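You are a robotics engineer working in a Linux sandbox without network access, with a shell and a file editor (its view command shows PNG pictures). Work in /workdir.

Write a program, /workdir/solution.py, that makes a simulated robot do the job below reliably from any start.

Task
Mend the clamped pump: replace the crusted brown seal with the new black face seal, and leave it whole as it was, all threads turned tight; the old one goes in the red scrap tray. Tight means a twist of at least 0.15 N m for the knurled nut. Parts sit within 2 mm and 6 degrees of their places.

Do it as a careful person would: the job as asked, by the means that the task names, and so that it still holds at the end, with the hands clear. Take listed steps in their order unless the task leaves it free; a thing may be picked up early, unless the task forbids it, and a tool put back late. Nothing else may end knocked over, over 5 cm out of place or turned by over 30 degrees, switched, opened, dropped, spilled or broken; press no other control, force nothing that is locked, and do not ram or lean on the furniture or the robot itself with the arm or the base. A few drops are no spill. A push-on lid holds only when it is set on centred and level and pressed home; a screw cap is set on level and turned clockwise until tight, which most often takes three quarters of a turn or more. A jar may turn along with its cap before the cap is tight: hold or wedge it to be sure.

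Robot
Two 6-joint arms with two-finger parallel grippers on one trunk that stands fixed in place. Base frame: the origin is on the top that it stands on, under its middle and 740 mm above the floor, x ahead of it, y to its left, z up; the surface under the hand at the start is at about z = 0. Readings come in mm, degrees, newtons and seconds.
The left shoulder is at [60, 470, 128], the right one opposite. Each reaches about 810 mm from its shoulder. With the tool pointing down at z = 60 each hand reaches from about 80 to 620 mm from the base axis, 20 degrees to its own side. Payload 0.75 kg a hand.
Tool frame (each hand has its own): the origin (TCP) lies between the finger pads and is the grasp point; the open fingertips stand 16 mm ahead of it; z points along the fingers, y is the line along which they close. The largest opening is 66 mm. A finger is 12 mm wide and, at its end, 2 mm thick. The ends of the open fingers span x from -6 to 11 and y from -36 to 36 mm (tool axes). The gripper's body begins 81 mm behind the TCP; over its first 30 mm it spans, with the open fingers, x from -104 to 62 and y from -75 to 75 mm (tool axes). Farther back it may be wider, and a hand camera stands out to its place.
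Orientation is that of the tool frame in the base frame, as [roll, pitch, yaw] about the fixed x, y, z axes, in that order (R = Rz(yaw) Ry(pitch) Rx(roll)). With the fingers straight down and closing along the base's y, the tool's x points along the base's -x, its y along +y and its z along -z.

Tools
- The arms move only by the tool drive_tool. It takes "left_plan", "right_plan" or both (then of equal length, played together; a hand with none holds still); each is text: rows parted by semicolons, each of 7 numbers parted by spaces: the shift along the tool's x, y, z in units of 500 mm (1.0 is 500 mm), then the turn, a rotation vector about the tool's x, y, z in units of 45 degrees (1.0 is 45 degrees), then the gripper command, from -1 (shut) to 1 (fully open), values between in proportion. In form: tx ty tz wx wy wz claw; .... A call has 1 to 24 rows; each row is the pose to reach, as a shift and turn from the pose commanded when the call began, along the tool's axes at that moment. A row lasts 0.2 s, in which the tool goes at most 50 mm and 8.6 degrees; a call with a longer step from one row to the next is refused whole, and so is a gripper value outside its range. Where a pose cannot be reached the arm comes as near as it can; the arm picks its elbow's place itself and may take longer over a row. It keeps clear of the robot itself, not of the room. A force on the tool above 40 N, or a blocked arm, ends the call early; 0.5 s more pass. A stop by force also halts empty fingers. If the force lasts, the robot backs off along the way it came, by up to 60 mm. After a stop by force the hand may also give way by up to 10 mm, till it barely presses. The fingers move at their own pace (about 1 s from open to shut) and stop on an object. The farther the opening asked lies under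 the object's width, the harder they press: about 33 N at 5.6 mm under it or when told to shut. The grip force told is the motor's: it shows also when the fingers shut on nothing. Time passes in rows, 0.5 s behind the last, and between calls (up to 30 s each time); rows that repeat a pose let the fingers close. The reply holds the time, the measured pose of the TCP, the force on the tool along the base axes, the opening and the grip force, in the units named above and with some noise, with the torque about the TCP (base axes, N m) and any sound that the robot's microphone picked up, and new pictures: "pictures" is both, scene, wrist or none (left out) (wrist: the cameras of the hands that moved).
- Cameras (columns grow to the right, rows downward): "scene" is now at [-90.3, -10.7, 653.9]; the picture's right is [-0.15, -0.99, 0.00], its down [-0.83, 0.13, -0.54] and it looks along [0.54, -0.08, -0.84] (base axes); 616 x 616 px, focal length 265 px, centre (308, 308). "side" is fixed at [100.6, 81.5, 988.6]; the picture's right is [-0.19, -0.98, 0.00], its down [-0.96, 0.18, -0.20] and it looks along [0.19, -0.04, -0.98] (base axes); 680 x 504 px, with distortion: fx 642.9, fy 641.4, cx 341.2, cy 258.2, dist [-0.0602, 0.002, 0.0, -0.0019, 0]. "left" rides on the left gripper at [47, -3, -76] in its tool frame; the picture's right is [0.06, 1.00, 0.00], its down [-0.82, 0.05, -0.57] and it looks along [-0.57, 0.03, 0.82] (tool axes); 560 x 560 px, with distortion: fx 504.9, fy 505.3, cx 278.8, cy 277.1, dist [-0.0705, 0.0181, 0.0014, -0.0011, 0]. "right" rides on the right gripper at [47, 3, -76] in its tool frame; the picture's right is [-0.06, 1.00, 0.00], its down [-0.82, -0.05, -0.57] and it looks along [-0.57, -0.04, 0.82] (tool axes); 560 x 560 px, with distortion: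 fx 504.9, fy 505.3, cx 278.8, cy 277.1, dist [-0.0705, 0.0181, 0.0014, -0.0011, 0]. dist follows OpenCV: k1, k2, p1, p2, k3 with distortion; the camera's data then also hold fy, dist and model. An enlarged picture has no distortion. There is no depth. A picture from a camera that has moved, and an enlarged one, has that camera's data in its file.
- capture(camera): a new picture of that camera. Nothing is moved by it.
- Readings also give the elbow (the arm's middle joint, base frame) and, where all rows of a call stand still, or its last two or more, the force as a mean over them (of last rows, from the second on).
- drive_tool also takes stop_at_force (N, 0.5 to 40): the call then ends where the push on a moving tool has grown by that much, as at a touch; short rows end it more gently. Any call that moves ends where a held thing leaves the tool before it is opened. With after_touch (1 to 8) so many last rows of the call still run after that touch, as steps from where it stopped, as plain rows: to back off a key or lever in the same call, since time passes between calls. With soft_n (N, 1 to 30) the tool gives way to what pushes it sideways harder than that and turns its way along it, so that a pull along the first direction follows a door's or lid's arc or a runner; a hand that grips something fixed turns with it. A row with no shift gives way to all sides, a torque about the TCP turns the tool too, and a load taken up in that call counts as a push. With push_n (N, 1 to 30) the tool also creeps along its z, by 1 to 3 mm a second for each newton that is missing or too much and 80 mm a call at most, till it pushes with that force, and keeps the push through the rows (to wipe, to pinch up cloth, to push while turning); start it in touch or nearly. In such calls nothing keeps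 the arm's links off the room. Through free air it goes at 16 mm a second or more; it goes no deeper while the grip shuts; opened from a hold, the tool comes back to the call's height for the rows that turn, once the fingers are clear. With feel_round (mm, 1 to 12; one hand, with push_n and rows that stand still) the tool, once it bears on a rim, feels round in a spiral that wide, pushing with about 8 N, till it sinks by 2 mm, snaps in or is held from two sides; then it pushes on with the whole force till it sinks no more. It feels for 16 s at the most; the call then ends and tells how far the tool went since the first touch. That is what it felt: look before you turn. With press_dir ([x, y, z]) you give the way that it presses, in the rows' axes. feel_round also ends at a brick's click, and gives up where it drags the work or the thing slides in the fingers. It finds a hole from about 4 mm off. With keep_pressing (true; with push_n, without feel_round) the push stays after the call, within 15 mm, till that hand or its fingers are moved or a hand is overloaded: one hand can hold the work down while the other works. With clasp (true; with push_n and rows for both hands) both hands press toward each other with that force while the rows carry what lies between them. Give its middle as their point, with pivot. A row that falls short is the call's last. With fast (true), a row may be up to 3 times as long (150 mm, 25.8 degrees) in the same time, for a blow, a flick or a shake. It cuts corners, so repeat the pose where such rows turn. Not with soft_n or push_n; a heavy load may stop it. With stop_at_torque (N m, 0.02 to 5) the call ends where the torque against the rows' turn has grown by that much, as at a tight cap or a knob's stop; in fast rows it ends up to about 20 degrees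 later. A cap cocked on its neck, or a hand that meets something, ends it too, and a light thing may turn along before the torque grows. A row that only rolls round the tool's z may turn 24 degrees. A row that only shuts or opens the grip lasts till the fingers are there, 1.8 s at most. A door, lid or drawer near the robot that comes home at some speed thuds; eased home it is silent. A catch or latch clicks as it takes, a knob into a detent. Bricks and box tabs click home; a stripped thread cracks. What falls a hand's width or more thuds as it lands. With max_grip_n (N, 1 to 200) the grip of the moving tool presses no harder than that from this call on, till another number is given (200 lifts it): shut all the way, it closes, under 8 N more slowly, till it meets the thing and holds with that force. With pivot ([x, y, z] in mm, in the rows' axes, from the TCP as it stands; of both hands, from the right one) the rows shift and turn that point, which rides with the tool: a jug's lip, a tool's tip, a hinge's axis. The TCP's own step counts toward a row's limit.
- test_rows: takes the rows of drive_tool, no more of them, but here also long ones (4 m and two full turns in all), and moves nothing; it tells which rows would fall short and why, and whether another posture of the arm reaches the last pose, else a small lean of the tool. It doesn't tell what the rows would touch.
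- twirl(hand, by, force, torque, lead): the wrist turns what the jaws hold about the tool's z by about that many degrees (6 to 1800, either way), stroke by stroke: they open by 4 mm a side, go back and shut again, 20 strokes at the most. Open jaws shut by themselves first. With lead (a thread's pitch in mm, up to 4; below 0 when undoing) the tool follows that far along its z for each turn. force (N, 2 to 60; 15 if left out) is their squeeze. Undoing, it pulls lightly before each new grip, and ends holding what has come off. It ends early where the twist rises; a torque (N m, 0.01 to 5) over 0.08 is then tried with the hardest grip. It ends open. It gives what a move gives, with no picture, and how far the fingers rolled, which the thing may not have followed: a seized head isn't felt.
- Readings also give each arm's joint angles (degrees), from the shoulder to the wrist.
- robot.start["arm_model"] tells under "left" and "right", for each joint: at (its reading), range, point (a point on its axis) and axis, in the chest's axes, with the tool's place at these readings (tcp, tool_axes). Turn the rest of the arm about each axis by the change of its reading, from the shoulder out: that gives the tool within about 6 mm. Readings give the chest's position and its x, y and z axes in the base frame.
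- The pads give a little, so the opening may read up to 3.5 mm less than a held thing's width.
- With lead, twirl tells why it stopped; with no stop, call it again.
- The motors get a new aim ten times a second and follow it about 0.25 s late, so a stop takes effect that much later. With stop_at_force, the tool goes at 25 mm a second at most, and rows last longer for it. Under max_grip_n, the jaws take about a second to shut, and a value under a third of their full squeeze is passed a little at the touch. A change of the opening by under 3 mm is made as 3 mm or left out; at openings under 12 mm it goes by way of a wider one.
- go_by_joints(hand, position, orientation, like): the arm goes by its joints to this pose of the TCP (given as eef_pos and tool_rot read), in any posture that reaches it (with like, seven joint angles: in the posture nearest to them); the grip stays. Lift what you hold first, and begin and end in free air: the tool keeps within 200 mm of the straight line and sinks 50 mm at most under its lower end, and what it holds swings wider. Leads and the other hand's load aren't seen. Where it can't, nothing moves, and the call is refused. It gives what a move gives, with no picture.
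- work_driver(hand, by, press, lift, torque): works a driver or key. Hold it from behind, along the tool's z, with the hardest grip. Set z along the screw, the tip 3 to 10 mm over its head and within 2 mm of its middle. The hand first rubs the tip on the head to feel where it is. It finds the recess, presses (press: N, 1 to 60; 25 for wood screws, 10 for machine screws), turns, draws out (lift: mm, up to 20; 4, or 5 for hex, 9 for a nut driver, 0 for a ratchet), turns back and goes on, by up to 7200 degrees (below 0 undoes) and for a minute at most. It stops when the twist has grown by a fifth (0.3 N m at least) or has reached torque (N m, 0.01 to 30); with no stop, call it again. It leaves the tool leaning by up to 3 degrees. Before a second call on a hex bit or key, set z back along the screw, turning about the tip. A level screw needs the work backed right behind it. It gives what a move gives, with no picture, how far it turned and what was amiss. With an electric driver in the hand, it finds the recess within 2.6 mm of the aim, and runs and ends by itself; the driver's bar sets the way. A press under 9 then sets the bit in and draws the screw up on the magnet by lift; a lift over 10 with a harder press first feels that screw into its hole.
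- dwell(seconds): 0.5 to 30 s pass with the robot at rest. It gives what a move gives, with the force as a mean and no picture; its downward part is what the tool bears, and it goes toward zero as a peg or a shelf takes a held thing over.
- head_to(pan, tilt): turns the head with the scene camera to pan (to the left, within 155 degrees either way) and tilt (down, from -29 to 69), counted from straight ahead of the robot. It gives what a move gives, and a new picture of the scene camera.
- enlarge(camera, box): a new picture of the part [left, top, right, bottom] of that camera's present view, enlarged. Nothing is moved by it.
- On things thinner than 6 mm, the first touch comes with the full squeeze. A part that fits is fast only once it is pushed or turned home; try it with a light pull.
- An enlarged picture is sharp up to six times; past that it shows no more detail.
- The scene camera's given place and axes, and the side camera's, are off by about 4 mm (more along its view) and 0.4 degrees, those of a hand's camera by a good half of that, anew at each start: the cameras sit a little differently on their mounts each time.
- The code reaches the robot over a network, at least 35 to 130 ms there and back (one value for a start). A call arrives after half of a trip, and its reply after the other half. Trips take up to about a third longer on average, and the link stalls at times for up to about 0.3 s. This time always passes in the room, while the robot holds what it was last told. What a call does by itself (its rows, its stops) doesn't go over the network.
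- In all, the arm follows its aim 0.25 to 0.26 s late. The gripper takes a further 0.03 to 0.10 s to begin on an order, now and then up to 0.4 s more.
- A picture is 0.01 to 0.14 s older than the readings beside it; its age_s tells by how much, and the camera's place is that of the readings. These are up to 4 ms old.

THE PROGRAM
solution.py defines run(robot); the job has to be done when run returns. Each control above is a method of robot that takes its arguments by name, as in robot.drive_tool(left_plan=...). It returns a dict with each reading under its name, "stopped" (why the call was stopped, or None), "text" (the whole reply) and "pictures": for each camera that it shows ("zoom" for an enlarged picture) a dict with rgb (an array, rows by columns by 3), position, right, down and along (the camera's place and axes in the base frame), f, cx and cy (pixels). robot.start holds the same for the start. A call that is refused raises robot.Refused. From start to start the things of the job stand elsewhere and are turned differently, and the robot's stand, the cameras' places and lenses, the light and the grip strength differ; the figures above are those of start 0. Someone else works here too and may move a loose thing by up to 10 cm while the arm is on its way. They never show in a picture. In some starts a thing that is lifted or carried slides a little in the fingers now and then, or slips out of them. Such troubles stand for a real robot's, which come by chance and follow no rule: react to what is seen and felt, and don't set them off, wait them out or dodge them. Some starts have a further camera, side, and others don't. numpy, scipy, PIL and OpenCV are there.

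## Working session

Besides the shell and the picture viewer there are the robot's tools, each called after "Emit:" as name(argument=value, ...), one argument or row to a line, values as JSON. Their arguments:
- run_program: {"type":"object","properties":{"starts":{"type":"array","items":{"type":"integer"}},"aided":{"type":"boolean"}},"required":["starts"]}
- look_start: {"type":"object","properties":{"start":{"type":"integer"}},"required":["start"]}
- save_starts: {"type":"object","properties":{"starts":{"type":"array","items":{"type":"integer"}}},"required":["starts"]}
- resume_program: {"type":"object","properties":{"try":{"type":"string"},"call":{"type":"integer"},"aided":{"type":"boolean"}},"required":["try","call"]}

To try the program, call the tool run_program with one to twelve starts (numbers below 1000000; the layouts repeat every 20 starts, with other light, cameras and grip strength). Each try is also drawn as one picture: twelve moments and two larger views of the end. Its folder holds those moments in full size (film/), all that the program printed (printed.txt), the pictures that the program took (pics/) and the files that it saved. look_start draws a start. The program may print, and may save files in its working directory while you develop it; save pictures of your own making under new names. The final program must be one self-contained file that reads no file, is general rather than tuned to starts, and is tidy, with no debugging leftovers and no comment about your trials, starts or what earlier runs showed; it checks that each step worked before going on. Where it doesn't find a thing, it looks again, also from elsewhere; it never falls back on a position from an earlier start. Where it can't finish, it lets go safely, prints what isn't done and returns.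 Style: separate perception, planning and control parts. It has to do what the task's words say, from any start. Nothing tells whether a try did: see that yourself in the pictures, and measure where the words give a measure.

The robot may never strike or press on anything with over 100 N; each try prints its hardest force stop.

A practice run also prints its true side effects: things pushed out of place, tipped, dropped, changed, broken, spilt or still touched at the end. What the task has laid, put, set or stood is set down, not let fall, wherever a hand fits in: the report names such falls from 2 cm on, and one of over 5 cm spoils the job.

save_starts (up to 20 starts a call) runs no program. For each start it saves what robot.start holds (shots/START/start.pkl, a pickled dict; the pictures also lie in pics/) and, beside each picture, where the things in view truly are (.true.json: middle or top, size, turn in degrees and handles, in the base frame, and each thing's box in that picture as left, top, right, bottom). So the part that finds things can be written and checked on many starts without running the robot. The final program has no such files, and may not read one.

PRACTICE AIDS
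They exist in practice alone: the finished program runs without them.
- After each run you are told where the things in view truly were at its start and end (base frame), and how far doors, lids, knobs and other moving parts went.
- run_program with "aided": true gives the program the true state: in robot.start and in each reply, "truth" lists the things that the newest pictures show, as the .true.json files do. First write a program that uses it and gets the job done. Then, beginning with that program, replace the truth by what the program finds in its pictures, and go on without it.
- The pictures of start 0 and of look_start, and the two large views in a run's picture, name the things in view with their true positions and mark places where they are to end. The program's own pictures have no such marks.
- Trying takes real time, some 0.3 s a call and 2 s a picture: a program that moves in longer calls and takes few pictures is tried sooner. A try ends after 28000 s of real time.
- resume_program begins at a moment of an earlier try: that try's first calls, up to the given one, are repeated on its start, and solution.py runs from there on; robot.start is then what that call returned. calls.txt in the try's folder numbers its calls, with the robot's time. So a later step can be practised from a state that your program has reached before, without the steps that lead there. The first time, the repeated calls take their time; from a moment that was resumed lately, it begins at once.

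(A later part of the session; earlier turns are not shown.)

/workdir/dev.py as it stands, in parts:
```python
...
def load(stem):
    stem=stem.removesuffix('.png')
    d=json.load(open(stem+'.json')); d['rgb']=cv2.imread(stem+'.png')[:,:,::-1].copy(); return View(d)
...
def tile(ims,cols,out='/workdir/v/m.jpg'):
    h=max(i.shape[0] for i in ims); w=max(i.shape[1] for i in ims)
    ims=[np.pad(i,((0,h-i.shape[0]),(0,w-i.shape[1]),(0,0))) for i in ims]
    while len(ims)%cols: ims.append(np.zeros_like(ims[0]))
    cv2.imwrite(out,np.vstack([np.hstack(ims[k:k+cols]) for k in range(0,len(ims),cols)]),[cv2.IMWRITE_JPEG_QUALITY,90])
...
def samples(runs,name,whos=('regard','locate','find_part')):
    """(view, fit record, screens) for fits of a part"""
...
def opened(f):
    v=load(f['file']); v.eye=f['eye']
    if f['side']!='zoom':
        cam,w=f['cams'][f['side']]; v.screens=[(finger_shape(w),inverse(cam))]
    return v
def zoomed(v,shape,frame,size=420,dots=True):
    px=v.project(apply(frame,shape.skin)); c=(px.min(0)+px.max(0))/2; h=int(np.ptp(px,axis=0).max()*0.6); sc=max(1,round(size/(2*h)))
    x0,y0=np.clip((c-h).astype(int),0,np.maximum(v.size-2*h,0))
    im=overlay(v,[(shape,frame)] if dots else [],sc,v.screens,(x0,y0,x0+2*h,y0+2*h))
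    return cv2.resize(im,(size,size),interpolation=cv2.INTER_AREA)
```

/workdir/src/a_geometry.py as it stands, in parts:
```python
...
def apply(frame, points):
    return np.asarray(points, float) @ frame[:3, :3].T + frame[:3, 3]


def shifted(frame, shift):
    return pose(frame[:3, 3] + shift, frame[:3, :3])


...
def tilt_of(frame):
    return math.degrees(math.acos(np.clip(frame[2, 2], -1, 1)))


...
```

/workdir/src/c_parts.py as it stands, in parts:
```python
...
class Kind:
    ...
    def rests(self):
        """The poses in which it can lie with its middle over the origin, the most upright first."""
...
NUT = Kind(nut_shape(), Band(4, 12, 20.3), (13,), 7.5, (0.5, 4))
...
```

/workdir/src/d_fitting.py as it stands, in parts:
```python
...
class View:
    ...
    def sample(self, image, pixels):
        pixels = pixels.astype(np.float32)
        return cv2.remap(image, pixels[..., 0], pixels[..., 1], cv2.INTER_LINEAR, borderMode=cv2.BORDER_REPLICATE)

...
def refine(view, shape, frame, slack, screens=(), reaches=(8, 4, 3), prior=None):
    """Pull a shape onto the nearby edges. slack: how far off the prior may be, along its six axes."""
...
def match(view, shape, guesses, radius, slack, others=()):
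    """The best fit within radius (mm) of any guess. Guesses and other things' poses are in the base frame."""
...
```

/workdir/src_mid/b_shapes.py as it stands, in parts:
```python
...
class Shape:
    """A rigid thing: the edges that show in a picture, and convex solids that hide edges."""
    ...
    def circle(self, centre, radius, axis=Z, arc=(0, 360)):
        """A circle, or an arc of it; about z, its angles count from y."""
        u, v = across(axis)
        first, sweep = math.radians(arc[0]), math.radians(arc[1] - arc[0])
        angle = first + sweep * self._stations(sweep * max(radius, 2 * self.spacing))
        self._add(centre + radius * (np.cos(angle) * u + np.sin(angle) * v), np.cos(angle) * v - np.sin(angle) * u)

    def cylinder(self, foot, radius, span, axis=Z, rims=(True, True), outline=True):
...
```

```bash
cd /workdir && cat src/d_fitting.py src/e_scene.py
```

```text
from c_parts import *
# ======================================================================
# Perception: pictures, and fitting shapes to their edges
# ======================================================================

class View:
    """A picture with its lens, its camera's pose (eye), and the things known to block its sight (screens)."""

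    def __init__(self, picture):
        self.rgb = np.asarray(picture["rgb"])
        axes = np.column_stack([picture["right"], picture["down"], picture["along"]])
        self.reported = pose(picture["position"], Rotation.from_matrix(axes).as_matrix())
        self.eye, self.screens = self.reported, []
        self.focal = np.array([picture["f"], picture.get("fy", picture["f"])], float)
        self.centre = np.array([picture["cx"], picture["cy"]], float) - 0.5
        self.distortion = np.array(picture.get("dist", np.zeros(5)), float)
        self.size = np.array(self.rgb.shape[1::-1])
        self.tone = cv2.GaussianBlur(np.sqrt(self.rgb.astype(np.float32) * 255), (0, 0), 0.8)
        self._ridges = {}

    def project(self, points):
        """Pixels of points given in the camera's frame."""
        x, y = np.clip(points[..., :2] / np.maximum(points[..., 2:], 1e-3), -2, 2).T
        k1, k2, p1, p2, k3 = self.distortion
        r2 = x * x + y * y
        radial = 1 + r2 * (k1 + r2 * (k2 + r2 * k3))
        bent = [x * radial + 2 * p1 * x * y + p2 * (r2 + 2 * x * x),
                y * radial + p1 * (r2 + 2 * y * y) + 2 * p2 * x * y]
        return np.array(bent).T * self.focal + self.centre

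    def rays(self, pixels):
        """Directions, in the camera's frame, in which pixels look."""
        lens = np.array([[self.focal[0], 0, self.centre[0]], [0, self.focal[1], self.centre[1]], [0, 0, 1]])
        flat = cv2.undistortPoints(np.asarray(pixels, float).reshape(-1, 1, 2), lens, self.distortion)[:, 0]
        return unit(np.c_[flat, np.ones(len(flat))])

    def shows(self, pixels, border=3):
        return ((pixels > border) & (pixels < self.size - 1 - border)).all(-1)

    def box(self, points, border=0):
        """The part of the picture that takes in these points of the base frame."""
        pixels = self.project(apply(inverse(self.eye), points))
        return np.clip(np.r_[pixels.min(0) - border, pixels.max(0) + border], 0, np.tile(self.size, 2))

    def sample(self, image, pixels):
        pixels = pixels.astype(np.float32)
        return cv2.remap(image, pixels[..., 0], pixels[..., 1], cv2.INTER_LINEAR, borderMode=cv2.BORDER_REPLICATE)

    def colours(self, points):
        """The colours at those of these points, given in the camera's frame, that are in sight."""
        pixels = self.project(points)
        return self.sample(self.rgb, pixels[None])[0, self.shows(pixels) & ~screened(points, self.screens)]

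    def crossings(self, pixels, normals, reach):
        """Colour edges on short lines across the expected ones: their offsets and strengths (0 to 1)."""
        steps = np.arange(-reach - 2, reach + 3.0)
        lines = pixels[:, None] + steps[:, None] * normals[:, None]
        along = normals[:, None, ::-1] * (1, -1)
        profile = sum(self.sample(self.tone, lines + k * along) for k in (-2, -1, 0, 1, 2)) / 5
        slope = np.linalg.norm(profile[:, 2:] - profile[:, :-2], axis=2) / 2
        before, here, after = slope[:, :-2], slope[:, 1:-1], slope[:, 2:]
        floor = 1.0 + np.percentile(slope, 30)
        strength = np.where((here > before) & (here >= after), np.clip(here / floor - 1, 0, None), 0)
        offset = steps[2:-2] + np.clip(0.5 * (before - after) / np.minimum(before - 2 * here + after, -1e-6), -0.5, 0.5)
        best = np.argsort(-strength, axis=1)[:, :5]
        strength = np.take_along_axis(strength, best, 1)
        return np.take_along_axis(offset, best, 1), strength / (strength + 1.5)

    def ridges(self, shrink):
        """Edge strength in eight directions, on a shrunk picture."""
        if shrink not in self._ridges:
            small = cv2.resize(self.tone, None, fx=1 / shrink, fy=1 / shrink, interpolation=cv2.INTER_AREA)
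            gx, gy = (cv2.Sobel(small, cv2.CV_32F, dx, 1 - dx) / 8 for dx in (1, 0))
            whole = np.sqrt((gx ** 2 + gy ** 2).sum(2)) + 1e-6
            maps = []
            for angle in np.arange(8) * np.pi / 8:
                part = np.linalg.norm(gx * math.cos(angle) + gy * math.sin(angle), axis=2)
                ridge = cv2.GaussianBlur((part / whole) ** 6 * whole ** 2 / (whole ** 2 + 25), (0, 0), 0.8)
                maps.append(ridge - 0.7 * cv2.GaussianBlur(ridge, (0, 0), 5))
            self._ridges[shrink] = np.array(maps)
        return self._ridges[shrink]


@dataclass
class Fit:
    frame: np.ndarray      # the shape's pose in the camera's frame
    share: float = 0.0     # the share of its visible edge points that lie on an edge of the picture
    count: int = 0         # how many do
    information: np.ndarray = field(default_factory=lambda: np.zeros((6, 6)))  # along the shape's axes

    @property
    def merit(self):
        return self.count * self.share


def screened(points, screens):
    """Which points lie behind a screen: a shape and its pose. All is in the camera's frame."""
    hidden = np.zeros(len(points), bool)
    for shape, frame in screens:
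        back = inverse(frame)
        hidden |= shape.hides(back[:3, 3], apply(back, points), 0.7)
    return hidden


def visible_edges(view, shape, frame, screens):
    """The shape's edge points in view: in its own frame, as pixels, and their normals in the picture."""
    eye = inverse(frame)[:3, 3]
    points, tangents = shape.edges(eye)
    seen = apply(frame, points)
    pixels = view.project(seen)
    run = view.project(seen + 0.1 * tangents @ frame[:3, :3].T) - pixels
    keep = view.shows(pixels) & (seen[:, 2] > 10)
    keep &= np.linalg.norm(run, axis=1) > 0.025 * view.focal[0] / np.maximum(seen[:, 2], 10)
    keep[keep] = ~shape.hides(eye, points[keep])
    keep[keep] = ~screened(seen[keep], screens)
    keep = np.flatnonzero(keep)
    if len(keep):  # edges that fall together in the picture count once
        cells = np.rint(pixels[keep] * seen[keep, 2].mean() / (0.7 * shape.spacing * view.focal[0]))
        keep = keep[np.unique(cells @ (1, 1j), return_index=True)[1]]
    return points[keep], pixels[keep], unit(run[keep])[:, ::-1] * (1, -1)


def edge_jacobian(view, frame, points, normals):
    """How each edge point moves across its edge with a shift and turn along the shape's own axes."""
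    seen = apply(frame, points)
    gain = normals * view.focal / seen[:, 2:]
    pull = np.c_[gain, -(gain * seen[:, :2]).sum(1) / seen[:, 2]] @ frame[:3, :3]
    return np.c_[pull, np.radians(np.cross(points, pull))]


def refine(view, shape, frame, slack, screens=(), reaches=(8, 4, 3), prior=None):
    """Pull a shape onto the nearby edges. slack: how far off the prior may be, along its six axes."""
    prior = frame if prior is None else prior
    stiffness = np.diag(1 / np.asarray(slack, float) ** 2)
    fit = Fit(frame)
    for reach in reaches:
        points, pixels, normals = visible_edges(view, shape, frame, screens)
        if len(points) < 8:
            return Fit(frame)
        offsets, strengths = view.crossings(pixels, normals, reach)
        for width in np.geomspace(reach * 0.6, max(reach * 0.25, 0.7), 5):
            moved = ((view.project(apply(frame, points)) - pixels) * normals).sum(1)
            gaps = offsets - moved[:, None]
            votes = strengths * np.exp(-0.5 * (gaps / width) ** 2)
            votes /= votes.sum(1, keepdims=True) + 0.25
            weight = 0.25 / width ** 2
            jacobian = edge_jacobian(view, frame, points, normals)
            information = weight * jacobian.T @ (votes.sum(1)[:, None] * jacobian) + stiffness
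            drift = difference(inverse(frame) @ prior, np.eye(4))
            step = np.linalg.solve(information, weight * jacobian.T @ (votes * gaps).sum(1) + stiffness @ drift)
            frame = frame @ nudged(np.eye(4), step)
        hits = ((abs(gaps) < 1.3) & (strengths > 0.2)).any(1)
        fit = Fit(frame, hits.mean(), int(hits.sum()), information - stiffness)
    return fit


def search(view, shape, guesses, radius, screens=(), shrink=3, keep=3):
    """Slide each guess over the picture by up to radius pixels; the poses that match best."""
    span = math.ceil(radius / shrink)
    maps = np.pad(view.ridges(shrink), ((0, 0), (span, span + 1), (span, span + 1)))
    found = []
    for guess in guesses:
        points, pixels, normals = visible_edges(view, shape, guess, screens)
        if len(points) < 8:
            continue
        pick = slice(None, None, math.ceil(len(points) / 400))
        cells = np.rint((pixels[pick] + 0.5) / shrink - 0.5).astype(int)
        ways = np.rint(np.arctan2(normals[pick, 1], normals[pick, 0]) / (np.pi / 8)).astype(int) % 8
        score = sum(maps[w, v:v + 2 * span + 1, u:u + 2 * span + 1] for w, (u, v) in zip(ways, cells)) / len(cells)
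        middle = pixels.mean(0)
        for _ in range(2):
            row, column = np.unravel_index(score.argmax(), score.shape)
            old, new = view.rays([middle, middle + shrink * (np.array([column, row]) - span)])
            swing = pose(axes=turn(np.degrees(np.cross(old, new))))
            found.append((score[row, column], guess, swing @ guess, apply(guess, points).mean(0), swing))
            score[max(row - 2, 0):row + 3, max(column - 2, 0):column + 3] = -1
    found.sort(key=lambda entry: -entry[0])
    return [shifted(guess, apply(swing, centre) - centre) for _, guess, _, centre, swing in found[:keep]]


def match(view, shape, guesses, radius, slack, others=()):
    """The best fit within radius (mm) of any guess. Guesses and other things' poses are in the base frame."""
    back = inverse(view.eye)
    guesses = [back @ guess for guess in guesses]
    screens = view.screens + [(other, back @ frame) for other, frame in others]
    pixels = radius * view.focal[0] / max(apply(guesses[0], shape.points.mean(0))[2], 30)
    starts = search(view, shape, guesses, pixels, screens, max(2, math.ceil(pixels / 35)), 3 + len(guesses) // 8)
    fits = [refine(view, shape, start, slack, screens) for start in starts]
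    return max(fits, key=lambda fit: fit.merit, default=Fit(guesses[0]))


def polished(view, kind, fit, others=()):
    """The best fit that small steps in distance and attitude lead to from a rough one."""
    for _ in range(4):
        frame = view.eye @ fit.frame
        middle = apply(frame, kind.middle)
        guesses = [pose(middle + farther * (middle - view.eye[:3, 3]), turn(swing)) @ shifted(frame, -middle)
                   for farther in (0, -0.06, 0.06) for swing in (0 * X, *11 * np.eye(3), *-11 * np.eye(3))]
        better = match(view, kind.shape, guesses, 6, [6, 6, 6, 6, 6, 6], others)
        if better.merit <= 1.02 * fit.merit:
            break
        fit = better
    return fit


def find_any(view, kind, points, others):
    """Fits of a part that lies, in whatever way, near one of these points; the best first."""
    def rank(fit):
        return -fit.merit * (1.1 if tilt_of(view.eye @ fit.frame) < LEVEL else 1)

    fits = [match(view, kind.shape, pose(point) @ np.array(poses), 22, [6, 6, 6, 4, 4, 4], others)
            for point in points for poses in kind.aspects]
    fits = sorted((polished(view, kind, fit, others) for fit in sorted(fits, key=rank)[:5]), key=rank)
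    spins = [view.eye @ fits[0].frame @ upright(0, 0, 0, spin) for spin in range(0, kind.period or 1, 4)]
    return sorted(fits + [match(view, kind.shape, spins, 3, [3] * 6, others)], key=rank)


def looks_like(view, kind, fit):
    """Whether a fit has the edges and the colour of this kind of part."""
    tones = np.log(view.colours(apply(fit.frame, kind.shape.skin[::5])) + 8.0)
    if fit.share < kind.least_share or fit.count < 25 or len(tones) < 10:
        return False
    return kind.warmth[0] < np.median(tones[:, 0] - tones[:, 2]) < kind.warmth[1]


from d_fitting import *
# ======================================================================
# Perception: the table and what is on it
# ======================================================================

CELL = 2.0
GRID = np.stack(np.meshgrid(np.arange(-100, 700, CELL), np.arange(-620, 620, CELL), [0.0], indexing="ij"), -1)[:, :, 0]


def cells_of(points):
    """Row and column of the grid's cell under each point."""
    return tuple(np.clip((points[..., i] - GRID[0, 0, i]) / CELL + 0.5, 0, GRID.shape[i] - 1).astype(int)
                 for i in (0, 1))


def widened(image, margin):
    size = 2 * round(margin / CELL) + 1
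    return cv2.dilate(image.astype(np.float32), cv2.getStructuringElement(cv2.MORPH_ELLIPSE, (size, size)))


def heights_of(points):
    """The highest of these points over each cell."""
    heights = np.zeros(GRID.shape[:2])
    np.maximum.at(heights, cells_of(points), points[:, 2])
    return heights


def tinted(colours, hue, spread):
    hues, saturation, _ = np.moveaxis(cv2.cvtColor(colours.astype(np.float32), cv2.COLOR_RGB2HSV), 2, 0)
    return (abs(wrap(hues - hue)) < spread) & (saturation > 0.45)


brass, red = partial(tinted, hue=42, spread=16), partial(tinted, hue=2, spread=16)


class Overview:
    """What pictures from one place show, laid out on the table's grid."""

    def __init__(self, views):
        self.origin = views[0].eye[:3, 3]
        self.colours, self.seen = np.zeros(GRID.shape, np.float32), np.zeros(GRID.shape[:2], bool)
        for view in views:
            points = apply(inverse(view.eye), GRID)
            pixels = view.project(points)
            inside = view.shows(pixels) & (points[..., 2] > 20)
            inside[inside] = ~screened(points[inside], view.screens)
            smooth = cv2.GaussianBlur(view.rgb.astype(np.float32), (0, 0), 1)
            self.colours[inside] = view.sample(smooth, pixels)[inside]
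            self.seen |= inside
        self.tones = np.log(self.colours + 8)
        light = self.tones.mean(2)
        tint = self.tones - light[..., None]
        usual = self.seen & (tint[..., 0] < np.percentile(tint[self.seen, 0], 40))
        self.bare = self.seen & (np.linalg.norm(tint - np.median(tint[usual], 0), axis=2) < 0.11)
        self.bare &= light > np.median(light[usual]) - 0.8

    def covered(self, points, margin):
        """The cells that a thing with this skin hides."""
        mask = np.zeros(self.seen.shape, bool)
        points = points[points[:, 2] < self.origin[2] - 20]
        drop = self.origin[2] / (self.origin[2] - points[:, 2:])
        mask[cells_of(self.origin + (points - self.origin) * drop)] = True
        return widened(mask, margin) > 0

    def shows(self, points):
        """Whether there is something about where a thing with this skin should be."""
        return (self.covered(points, 10) & ~self.bare).sum() > 0.55 * self.covered(points, 1).sum()

    def changed(self, earlier):
        """The cells that look different from an earlier overview."""
        change = self.tones - earlier.tones
        change -= np.median(change[self.bare & earlier.bare], 0)
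        return self.seen & earlier.seen & (np.linalg.norm(change, axis=2) > 0.3)

    def lifted(self, points, height):
        """Where things seen at these points of the table are, if they are at this height."""
        return self.origin + (points - self.origin) * (1 - height / self.origin[2])

    def patches(self, mask, height, least):
        """The points of each patch of at least this area, were they at this height; the largest first."""
        _, labels, stats, _ = cv2.connectedComponentsWithStats((mask & ~self.bare).astype(np.uint8))
        areas = stats[1:, cv2.CC_STAT_AREA] * CELL ** 2
        return [self.lifted(GRID[labels == 1 + i], height) for i in np.argsort(-areas) if areas[i] >= least]

    def pump_guesses(self):
        """Where pairs of brass nuts are as far apart as the pump's, the nearest first."""
        nuts = [patch.mean(0) for patch in self.patches(brass(self.colours), 121, 200)]
        pairs = [(a, b) for a in nuts for b in nuts if a[1] > b[1] and abs(math.dist(a, b) - 2 * STUD_SPAN) < 8]
        return [upright(*(a + b)[:2] / 2, 0, math.degrees(math.atan2(b[0] - a[0], a[1] - b[1])))
                for a, b in sorted(pairs, key=lambda pair: pair[0][0] + pair[1][0])]

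    def tray_guesses(self):
        guesses = []
        for patch in self.patches(red(self.colours), 20, 4000):
            (x, y), (length, width), yaw = cv2.minAreaRect(patch[:, :2].astype(np.float32))
            guesses.append(upright(x, y, 0, yaw + 90 * (width > length)))
        return guesses


class Scene:
    """Where everything is believed to be."""

    def __init__(self):
        self.pump = self.tray = None
        self.nuts = [Part(f"{name} nut", NUT, upright(0, y, 112)) for name, y in
                     (("left", STUD_SPAN), ("right", -STUD_SPAN))]
        self.housing = Part("housing", HOUSING, upright(0, 0, FLANGE_TOP))
        self.impeller = Part("impeller", IMPELLER, upright(0, 0, 86))
        self.old_seal = Part("old seal", OLD_SEAL, upright(0, 0, FLANGE_TOP))
        self.new_seal = Part("new seal", NEW_SEAL, upright(0, 0, FLANGE_TOP), mounted=False, fitted=False, lost=True)
        self.parts = [*self.nuts, self.housing, self.impeller, self.old_seal, self.new_seal]
        self.clutter = np.zeros(GRID.shape[:2])     # the heights of all that isn't of the job
        self.free = np.zeros(GRID.shape[:2], bool)  # where the table shows

    def place_pump(self, frame):
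        self.pump = frame
        for part in self.parts:
            part.frame = frame @ part.seat

    def pump_shape(self):
        return PUMP.joined(HOUSING.shape, self.housing.seat) if self.housing.fitted else PUMP.joined(BORE)

    def in_tray(self, point):
        return (abs(apply(inverse(self.tray), point) - 15 * Z) < (52, 42, 15)).all()

    def floor(self, point):
        """The height of the table, or of what lies flat on it, under a point."""
        on_plate = (abs(apply(inverse(self.pump), point)[:2]) < (52, 75)).all()
        return TRAY_FLOOR if self.in_tray(point * (1, 1, 0) + Z) else PLATE_TOP * on_plate

    def is_set_aside(self, part):
        """Whether a part stands on the bare table."""
        return tilt_of(part.frame) < LEVEL and part.frame[2, 3] < 8 and not self.floor(part.middle)

    def is_on_shaft(self, part):
        offset = inverse(self.pump @ part.seat) @ part.frame
        return math.hypot(*offset[:2, 3]) < 3 and -4 < offset[2, 3] < part.kind.gates[0] - 4 and tilt_of(offset) < 7

    def note_found(self, part, frame):
        if part.kind.period:  # of the turns that look alike, the nearest to the last one known
            twist = yaw_of(inverse(frame) @ part.frame)
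            frame = frame @ upright(0, 0, 0, twist - wrap(twist, part.kind.period))
        part.frame, part.lost = part.kind.settled(frame), False
        part.mounted = self.is_on_shaft(part)
        part.fitted &= part.mounted
        gap = part.skin[:, 2].min() - self.floor(part.middle)
        if gap < 10:
            part.frame = shifted(part.frame, -gap * Z)

    def known(self, without=()):
        """Shape and pose of each part whose place is known."""
        return [(part.kind.shape, part.frame) for part in self.parts if not part.lost and part not in without]

    def skins(self, without=()):
        things = [(STAND, np.eye(4)), (PUMP, self.pump), (BORE, self.pump), (TRAY, self.tray), *self.known(without)]
        return np.vstack([apply(frame, shape.skin) for shape, frame in things if frame is not None])

    def strangers(self, overview):
        """The cells that show neither the table nor a known thing."""
        return overview.seen & ~overview.bare & ~overview.covered(self.skins(), 7)

    def note_clutter(self, overview):
        """Take each unknown thing to rise steeply from its near edge on."""
        mask = cv2.morphologyEx(self.strangers(overview).astype(np.uint8), cv2.MORPH_OPEN, np.ones((4, 4)))
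        run = np.cumsum(mask, 0, dtype=int)
        run -= np.maximum.accumulate(np.where(mask, 0, run), 0)
        heights = np.minimum(mask * 10 + 2 * CELL * run, 270)
        self.clutter = np.maximum(heights, 0.8 * cv2.dilate(heights.astype(np.float32), np.ones((1, 21))) - 40)
        self.free = overview.bare

    def relief(self, margin, without=()):
        """The height of the highest thing within the margin of each cell."""
        return widened(np.maximum(self.clutter, heights_of(self.skins(without))), margin)

    def leads(self, part, overview, earlier):
        """The points on which a lost part may lie, the likeliest first."""
        tops, size = widened(heights_of(self.skins()), 4), part.kind.radius
        odd = self.strangers(overview) if earlier is None else overview.changed(earlier)
        odd = cv2.morphologyEx(odd.astype(np.uint8), cv2.MORPH_OPEN, np.ones((2, 2))) > 0

        def within(reach, points):
            points = [point for point in points if math.dist(point[:2], part.middle[:2]) < reach]
            return sorted(points, key=lambda point: math.dist(point[:2], part.middle[:2]))

        def grounded(point):
            return np.r_[point[:2], self.floor(point)]

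        def behind(mask):
            patches = overview.patches(mask, 0, 0.3 * size ** 2)
            for point in within(400, [patch.mean(0) for patch in patches if len(patch) * CELL ** 2 < 8 * size ** 2])[:3]:
                ray = overview.lifted(point, np.arange(170, 0, -2)[:, None]) - part.kind.middle[2] * Z
                yield from ray[(ray[:, 2] <= tops[cells_of(ray)]) & (ray[:, 2] > 15)][:1]
                yield grounded(overview.lifted(point, part.kind.middle[2]))

        seat = (self.pump @ part.seat)[:3, 3]
        hidden = GRID[::11, ::11][(~overview.bare & (self.clutter < 60))[::11, ::11]]
        perches = [point + top * Z for point, top in zip(hidden, tops[cells_of(hidden)]) if 40 < top < 140]
        return [*within(15 * (earlier is not None), [seat]), *behind(odd), grounded(part.middle),
                *behind(self.strangers(overview) & ~odd), *within(250, [seat, *perches, *map(grounded, hidden)])]
```

```bash
cd /workdir && cat pics.py dev.py; python3 pics.py 029_start113:731 029_start113:737 029_start113:742 029_start113:667 029_start113:613 029_start113:618
```

```text
import sys; from dev import *
ims=[]
for a in sys.argv[1:]:
    r,c=a.split(':'); im=cv2.imread(runpics(r)[int(c)]); im=cv2.resize(im,None,fx=500/max(im.shape),fy=500/max(im.shape),interpolation=cv2.INTER_AREA); cv2.putText(im,a,(5,20),0,0.6,(0,0,255),2); ims.append(im)
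tile(ims,min(3,len(ims)))
import sys,json,pickle,glob,os,time
sys.path.insert(0,'/workdir/src')
from d_fitting import *
np.set_printoptions(precision=2, suppress=True, linewidth=170)
def load(stem):
    stem=stem.removesuffix('.png')
    d=json.load(open(stem+'.json')); d['rgb']=cv2.imread(stem+'.png')[:,:,::-1].copy(); return View(d)
def overlay(view, items, scale=2, screens=(), crop=None, gamma=0.7):
    im=(255*(view.rgb[:,:,::-1]/255.)**gamma).astype(np.uint8)
    im=cv2.resize(im,None,fx=scale,fy=scale,interpolation=cv2.INTER_CUBIC)
    for shape,frame in items:
        pts,px,n=visible_edges(view,shape,frame,screens)
        if len(px)==0: continue
        off,st=view.crossings(px,n,3); hit=((abs(off)<1.3)&(st>0.2)).any(1)
        for p,h in zip(px,hit):
            q=((p+0.5)*scale-0.5)*16
            cv2.circle(im,(int(q[0]),int(q[1])),14,(0,255,0) if h else (0,0,255),-1,cv2.LINE_AA,4)
    if crop is not None: im=im[crop[1]*scale:crop[3]*scale,crop[0]*scale:crop[2]*scale]
    return im
def tile(ims,cols,out='/workdir/v/m.jpg'):
    h=max(i.shape[0] for i in ims); w=max(i.shape[1] for i in ims)
    ims=[np.pad(i,((0,h-i.shape[0]),(0,w-i.shape[1]),(0,0))) for i in ims]
    while len(ims)%cols: ims.append(np.zeros_like(ims[0]))
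    cv2.imwrite(out,np.vstack([np.hstack(ims[k:k+cols]) for k in range(0,len(ims),cols)]),[cv2.IMWRITE_JPEG_QUALITY,90])
def bundle(build, params, views, frames, free, reaches=(6,4,3,3), slack=[30]*3+[10]*3, screens=None, psig=3.0):
    """refine shape parameters + poses. build(params)->Shape or list per view"""
    params=dict(params); p0=dict(params); frames=list(frames)
    for reach in reaches:
        shape=build(params)
        H=np.eye(len(free))/psig**2; g=np.array([p0[k]-params[k] for k in free])/psig**2
        alts=[]
        for k in free:
            alts.append(build({**params,k:params[k]+1e-3}))
        shares=[]
        for i,v in enumerate(views):
            sc=screens[i] if screens else ()
            sh=shape[i] if isinstance(shape,list) else shape
            sl=slack[i] if isinstance(slack[0],(list,np.ndarray)) else slack
            f=refine(v,sh,frames[i],sl,sc,reaches=(reach,reach)); frames[i]=f.frame; shares.append(f.share)
            eye=inverse(frames[i])[:3,3]; allp,_=sh.edges(eye)
            pts,px,n=visible_edges(v,sh,frames[i],sc)
            if len(pts)<8: continue
            idx=np.array([np.argmin(((allp-p)**2).sum(1)) for p in pts])
            off,st=v.crossings(px,n,reach); w=st*np.exp(-0.5*(off/(reach*0.4))**2); w/=w.sum(1,keepdims=True)+0.25
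            W=w.sum(1); r=(w*off).sum(1)/np.maximum(W,1e-9)
            Jp=edge_jacobian(v,frames[i],pts,n); Jq=np.zeros((len(pts),len(free)))
            for j,a in enumerate(alts):
                ap,_=(a[i] if isinstance(a,list) else a).edges(eye)
                if len(ap)!=len(allp): continue
                Jq[:,j]=((v.project(apply(frames[i],ap[idx]))-px)*n).sum(1)/1e-3
            A=Jp.T@(W[:,None]*Jp)+np.diag(1/np.array(sl,float)**2); B=Jp.T@(W[:,None]*Jq); Ai=np.linalg.inv(A)
            H+=Jq.T@(W[:,None]*Jq)-B.T@Ai@B; g+=Jq.T@(W*r)-B.T@Ai@(Jp.T@(W*r))
        d=np.linalg.solve(H,g)
        for k,x in zip(free,d): params[k]+=x
    sd=np.sqrt(np.diag(np.linalg.inv(H)))
    print('shares',np.array(shares)); print(' '.join(f'{k}={params[k]:.2f}({s:.2f})' for k,s in zip(free,sd)))
    return params,frames
def runpics(run):
    d=glob.glob(f'/workdir/runs/{run}*')[0] if not os.path.isdir(str(run)) else run
    files=sorted((f for f in glob.glob(d+'/pics/*.png') if not os.path.basename(f).startswith('000')),key=lambda f:int(os.path.basename(f).split('_')[0]))
    calls=[int(l.split()[0]) for l in open(d+'/calls.txt') if l.split()[-1] in('capture','enlarge','head_to')]
    return dict(zip(calls[len(calls)-len(files):],files))
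def samples(runs,name,whos=('regard','locate','find_part')):
    """(view, fit record, screens) for fits of a part"""
    out=[]
    for d in sorted(sum([glob.glob('/workdir/runs/'+a+'*') for a in runs],[])):
        P=runpics(d); seen=set()
        for f in pickle.load(open(d+'/fits.pkl','rb')):
            if f['name']==name and f['who'] in whos and f['n'] not in seen and f['n'] in P:
                seen.add(f['n']); f['file']=P[f['n']]; f['side']=P[f['n']].split('_')[-1][:-4]; f['run']=d; out.append(f)
    return out
def opened(f):
    v=load(f['file']); v.eye=f['eye']
    if f['side']!='zoom':
        cam,w=f['cams'][f['side']]; v.screens=[(finger_shape(w),inverse(cam))]
    return v
def zoomed(v,shape,frame,size=420,dots=True):
    px=v.project(apply(frame,shape.skin)); c=(px.min(0)+px.max(0))/2; h=int(np.ptp(px,axis=0).max()*0.6); sc=max(1,round(size/(2*h)))
    x0,y0=np.clip((c-h).astype(int),0,np.maximum(v.size-2*h,0))
    im=overlay(v,[(shape,frame)] if dots else [],sc,v.screens,(x0,y0,x0+2*h,y0+2*h))
    return cv2.resize(im,(size,size),interpolation=cv2.INTER_AREA)
```

View /workdir/v/m.jpg

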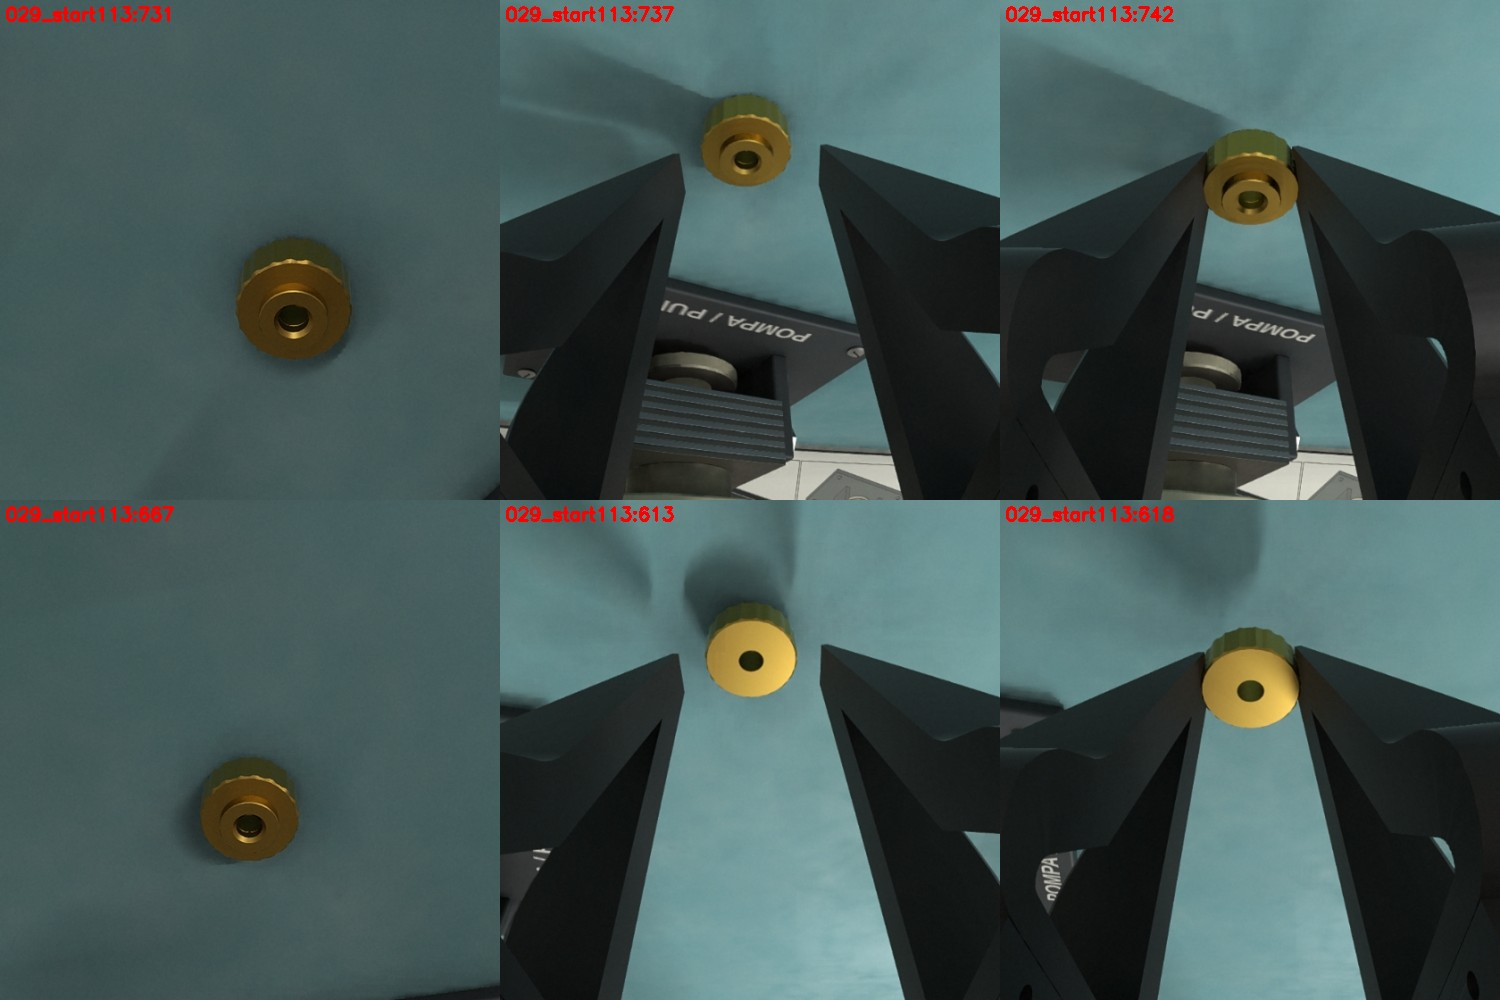

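```bash
cd /workdir && cat > t22.py <<'E'
from dev import *
S=[f for f in samples(['029_start113'],'nut',('locate','polished','match_any')) if f['n'] in (628,632,640,663,667,672,698,703,707,731,737)]
ims=[];V=[];F=[]
for f in S:
    v=opened(f); fr=v.eye@f['frame']; m=apply(fr,NUT.middle)
    g=shifted(NUT.rests[-1],m*(1,1,0)); g=shifted(g,m-apply(g,NUT.middle))
    fit=match(v,NUT.shape,[g],5,[6,6,6,3,3,3]); print(f['n'],fit.share,fit.count,tilt_of(v.eye@fit.frame))
    V.append(v);F.append(fit.frame)
    ims.append(zoomed(v,NUT.shape,fit.frame))
tile(ims[:8],4)
pickle.dump([(f,fr) for f,fr in zip(S,F)],open('inv.pkl','wb'))
print([round(tilt_of(r)) for r in NUT.rests],NUT.middle)
E
python3 t22.py; cat src/b_shapes.py
```

```text
628 0.7590361445783133 126 179.1776086641133
632 0.8214285714285714 138 178.8205059753155
640 0.8785714285714286 123 177.68917405345348
663 0.7577639751552795 122 178.98098023324494
667 0.8 132 178.71739809310685
672 0.8666666666666667 117 178.13445250520948
698 0.7333333333333333 121 179.307307174242
703 0.7738095238095238 130 179.0582984352255
707 0.7716049382716049 125 179.31756513500193
731 0.7168674698795181 119 179.28928114684174
737 0.7857142857142857 132 178.86146217367315
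[0, 90, 90, 90, 90, 90, 90, 90, 90, 90, 90, 90, 90, 90, 90, 90, 90, 90, 90, 90, 90, 90, 90, 90, 90, 180] [ 0.05 -0.02  6.21]
from a_geometry import *
# ======================================================================
# Perception: shapes
# ======================================================================

class Shape:
    """A rigid thing: the edges that show in a picture, and convex solids that hide edges."""

    def __init__(self, spacing=1.5):
        self.spacing = spacing
        self.points, self.tangents = np.zeros((0, 3)), np.zeros((0, 3))
        self.cones, self.cylinders, self.hulls, self.lumps = [], [], [], []

    def _add(self, points, tangents):
        self.points = np.vstack([self.points, points])
        self.tangents = np.vstack([self.tangents, np.broadcast_to(tangents, points.shape)])

    def _stations(self, length):
        count = max(2, round(length / self.spacing))
        return (np.arange(count)[:, None] + 0.5) / count

    def line(self, *corners):
        for a, b in zip(corners, corners[1:]):
            a, b = np.array(a, float), np.array(b, float)
            self._add(a + self._stations(np.linalg.norm(b - a)) * (b - a), unit(b - a))

    def circle(self, centre, radius, axis=Z, arc=(0, 360)):
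        """A circle, or an arc of it; about z, its angles count from y."""
        u, v = across(axis)
        first, sweep = math.radians(arc[0]), math.radians(arc[1] - arc[0])
        angle = first + sweep * self._stations(sweep * max(radius, 2 * self.spacing))
        self._add(centre + radius * (np.cos(angle) * u + np.sin(angle) * v), np.cos(angle) * v - np.sin(angle) * u)

    def cylinder(self, foot, radius, span, axis=Z, rims=(True, True), outline=True):
        foot = np.array(foot, float) + span[0] * axis
        length = span[1] - span[0]
        self.cylinders.append((foot, axis, radius, length))
        angles, (u, v) = np.radians(np.arange(7.5, 360, 15))[:, None], across(axis)
        ring = foot + radius * (np.cos(angles) * u + np.sin(angles) * v)
        self.lumps.append(np.vstack([ring, ring + length * axis]))
        if outline:
            self.cones.append((foot, axis, radius, length))
        for shown, height in zip(rims, (0, length)):
            if shown:
                self.circle(foot + height * axis, radius, axis)

    def hull(self, corners):
        self.hulls.append(np.unique(ConvexHull(corners).equations.round(6), axis=0))
        self.lumps.append(np.array(corners, float))

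    def prism(self, outline, span, rims=(True, True)):
        """An upright prism on a convex outline."""
        levels = [[(x, y, z) for x, y in outline] for z in span]
        self.hull(levels[0] + levels[1])
        for shown, level in zip(rims, levels):
            if shown:
                self.line(*level, level[0])

    def box(self, xs, ys, zs, rims=(False, False)):
        self.prism([(xs[0], ys[0]), (xs[1], ys[0]), (xs[1], ys[1]), (xs[0], ys[1])], zs, rims)

    def edges(self, eye):
        """Points and tangents of all edges, outlines of round parts as seen from the eye."""
        points, tangents = [self.points], [self.tangents]
        for foot, axis, radius, length in self.cones:
            away = eye - foot - ((eye - foot) @ axis) * axis
            share = radius / max(np.linalg.norm(away), 1e-6)
            if share < 0.9:
                near, beside = unit(away), np.cross(axis, unit(away))
                for sign in (1, -1):
                    rim = foot + radius * (share * near + sign * math.sqrt(1 - share ** 2) * beside)
                    points.append(rim + self._stations(length) * length * axis)
                    tangents.append(np.broadcast_to(axis, points[-1].shape))
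        return np.vstack(points), np.vstack(tangents)

    def hides(self, eye, points, grow=-0.15):
        """Which of the points lie behind a solid, itself grown by a margin, as seen from the eye."""
        rays = points - eye
        hidden = np.zeros(len(points), bool)

        def slab(room, closing):
            closing = np.where(abs(closing) < 1e-9, 1e-9, closing)
            meet = room / closing
            return np.where(closing < 0, meet, 0).max(1), np.where(closing > 0, meet, 1).min(1)

        for planes in self.hulls:
            enter, leave = slab(grow - planes[:, :3] @ eye - planes[:, 3], rays @ planes[:, :3].T)
            hidden |= np.maximum(enter, 0) < np.minimum(leave, 1)
        for foot, axis, radius, length in self.cylinders:
            height, climb = (eye - foot) @ axis, rays @ axis
            enter, leave = slab(np.array([length + grow - height, height + grow]), np.c_[climb, -climb])
            start, flat = eye - foot - height * axis, rays - climb[:, None] * axis
            a, b = np.maximum((flat ** 2).sum(1), 1e-9), flat @ start
            square = b * b - a * (start @ start - (radius + grow) ** 2)
            root = np.sqrt(np.maximum(square, 0))
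            enter, leave = np.maximum(enter, (-b - root) / a), np.minimum(leave, (-b + root) / a)
            hidden |= (square > 0) & (np.maximum(enter, 0) < np.minimum(leave, 1))
        return hidden

    @cached_property
    def skin(self):
        """Points all over the solids' surfaces."""
        step, clouds = 1.5 * self.spacing, []
        for corners in self.lumps:
            for a, b, c in corners[ConvexHull(corners).simplices]:
                shares = np.linspace(0, 1, 2 + int(np.linalg.norm([b - a, c - a, c - b], axis=1).max() / step))
                u, v = (grid[np.add.outer(shares, shares) < 1.001, None] for grid in np.meshgrid(shares, shares))
                clouds.append(a + u * (b - a) + v * (c - a))
        cloud = np.vstack(clouds)
        return cloud[np.unique(np.rint(cloud / step), axis=0, return_index=True)[1]]

    def joined(self, other, frame=np.eye(4)):
        """This shape with another one fixed to it."""
        out, axes = Shape(self.spacing), frame[:3, :3]
        out._add(self.points, self.tangents)
        out._add(apply(frame, other.points), other.tangents @ axes.T)
        out.cones = self.cones + [(apply(frame, f), axes @ a, r, h) for f, a, r, h in other.cones]
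        out.cylinders = self.cylinders + [(apply(frame, f), axes @ a, r, h) for f, a, r, h in other.cylinders]
        out.hulls = self.hulls + [planes @ inverse(frame) for planes in other.hulls]
        out.lumps = self.lumps + [apply(frame, corners) for corners in other.lumps]
        return out
```

View /workdir/v/m.jpg

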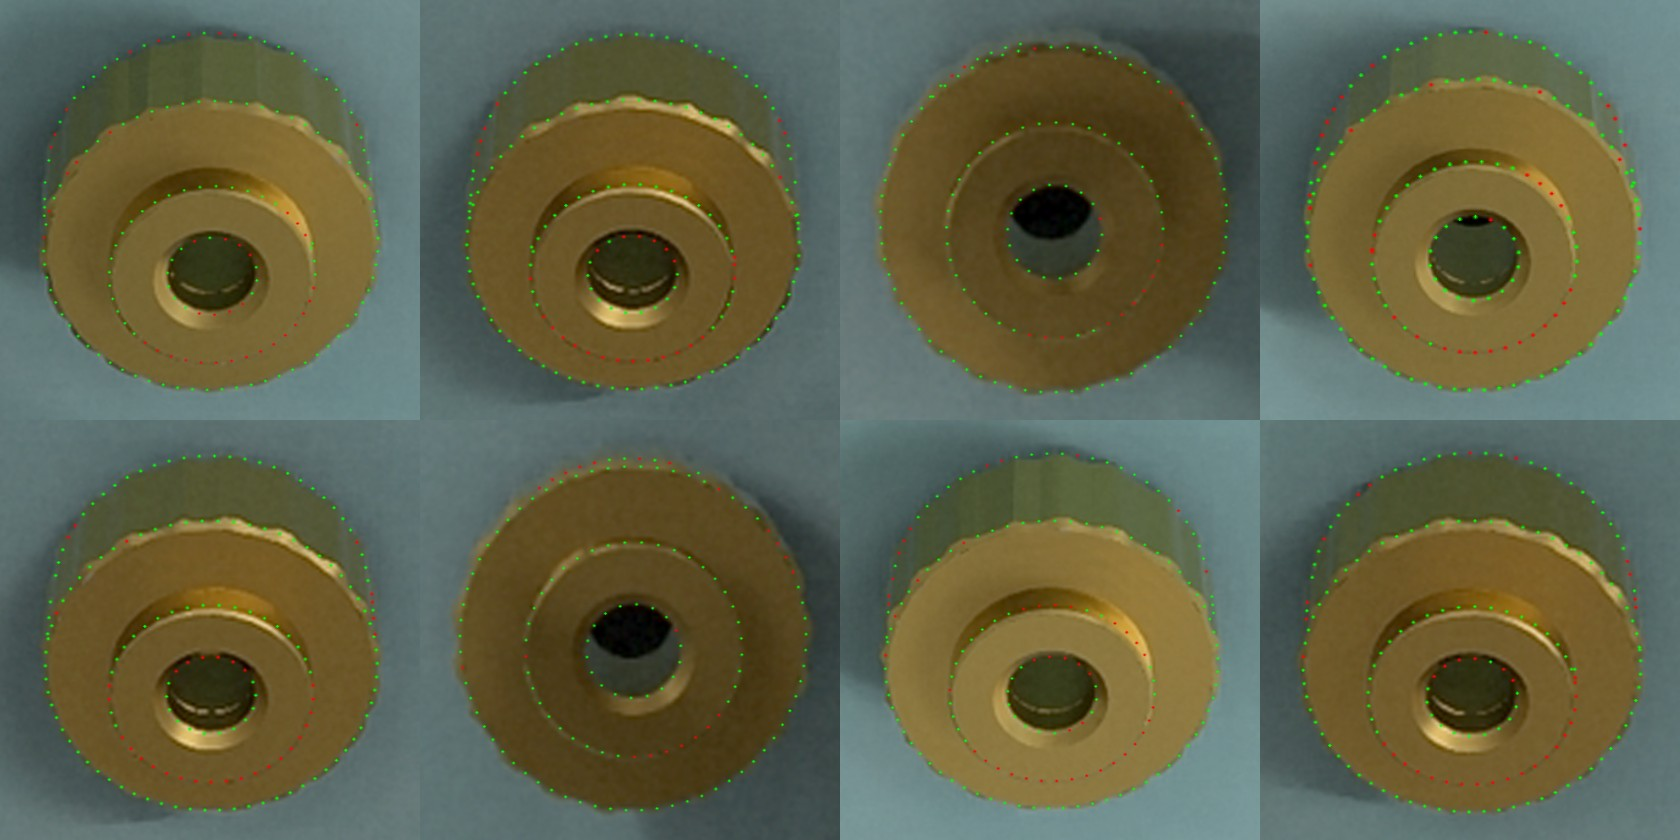

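```bash
cd /workdir && cat > t23.py <<'E'
from dev import *
import random
def variant(foot,cham,bore):
    shape = Shape(1.0)
    shape.cylinder((0, 0, 0), 6.55, (0, 3), rims=(True, foot))
    shape.cylinder((0, 0, 0), 10.76, (3, 11.3), rims=(True, False))
    shape.cylinder((0, 0, 0), 10.59, (11.3, 12), rims=(False, True), outline=False)
    shape.circle((0,0,12),2.86)
    if cham: shape.circle((0,0,0),cham)
    if bore: shape.circle((0,0,0),bore)
    return shape
inv=[(f,fr) for f,fr in pickle.load(open('inv.pkl','rb'))]
up=[f for f in samples(['029_start11[2457]','027'],'nut',('locate',)) if not [s for s in f['state'] if 0] and tilt_of(f['eye']@f['frame'])<5 and (f['eye']@f['frame'])[2,3]<20 and f['share']>0.7]
random.seed(1); up=random.sample(up,min(30,len(up)))
def both(v,shape,m):
    out=[]
    for rest in (NUT.rests[0],NUT.rests[-1]):
        g=shifted(rest,m-apply(rest,NUT.middle))
        fit=match(v,shape,[g],6,[6,6,6,4,4,4]); fit=refine(v,shape,fit.frame,[6,6,6,4,4,4],v.screens); out.append(fit)
    return out
IV=[(opened(f),apply(f['eye']@fr,NUT.middle)) for f,fr in inv]; UP=[(opened(f),apply(f['eye']@f['frame'],NUT.middle)) for f in up]
for a in [(False,0,2.86),(True,0,2.86),(True,3.75,2.86),(True,3.75,0),(True,3.75,3.0)]:
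    sh=variant(*a)
    r=[both(v,sh,m) for v,m in IV]; print(a,'inv',np.array([b.merit/u.merit for u,b in r]),'share',np.array([b.share for u,b in r]).mean().round(2))
    r=[both(v,sh,m) for v,m in UP]; print('    up',np.sort([b.merit/u.merit for u,b in r])[-8:])
E
time python3 t23.py
```

```text
(False, 0, 2.86) inv [1.53 1.22 1.68 1.4  1.32 1.6  1.41 1.37 1.19 1.01 1.33] share 0.78
    up [0.68 0.7  0.71 0.73 0.75 0.76 0.79 0.82]
(True, 0, 2.86) inv [1.42 1.21 1.83 1.32 1.29 1.86 1.43 1.2  1.27 1.12 1.08] share 0.74
    up [0.63 0.64 0.64 0.65 0.67 0.71 0.73 0.74]
(True, 3.75, 2.86) inv [1.68 1.47 1.76 1.74 1.66 2.14 1.71 1.56 1.51 1.39 1.52] share 0.77
    up [0.62 0.63 0.65 0.65 0.65 0.66 0.67 0.73]
(True, 3.75, 0) inv [1.68 1.57 1.51 1.74 1.68 1.94 1.84 1.59 1.5  1.51 1.6 ] share 0.8
    up [0.63 0.63 0.64 0.67 0.67 0.68 0.68 0.72]
(True, 3.75, 3.0) inv [1.64 1.51 1.69 1.8  1.6  2.12 1.75 1.54 1.48 1.39 1.48] share 0.76
    up [0.6  0.61 0.61 0.62 0.64 0.65 0.67 0.71]
real	0m14.911s
user	0m14.743s
sys	0m0.224s
```

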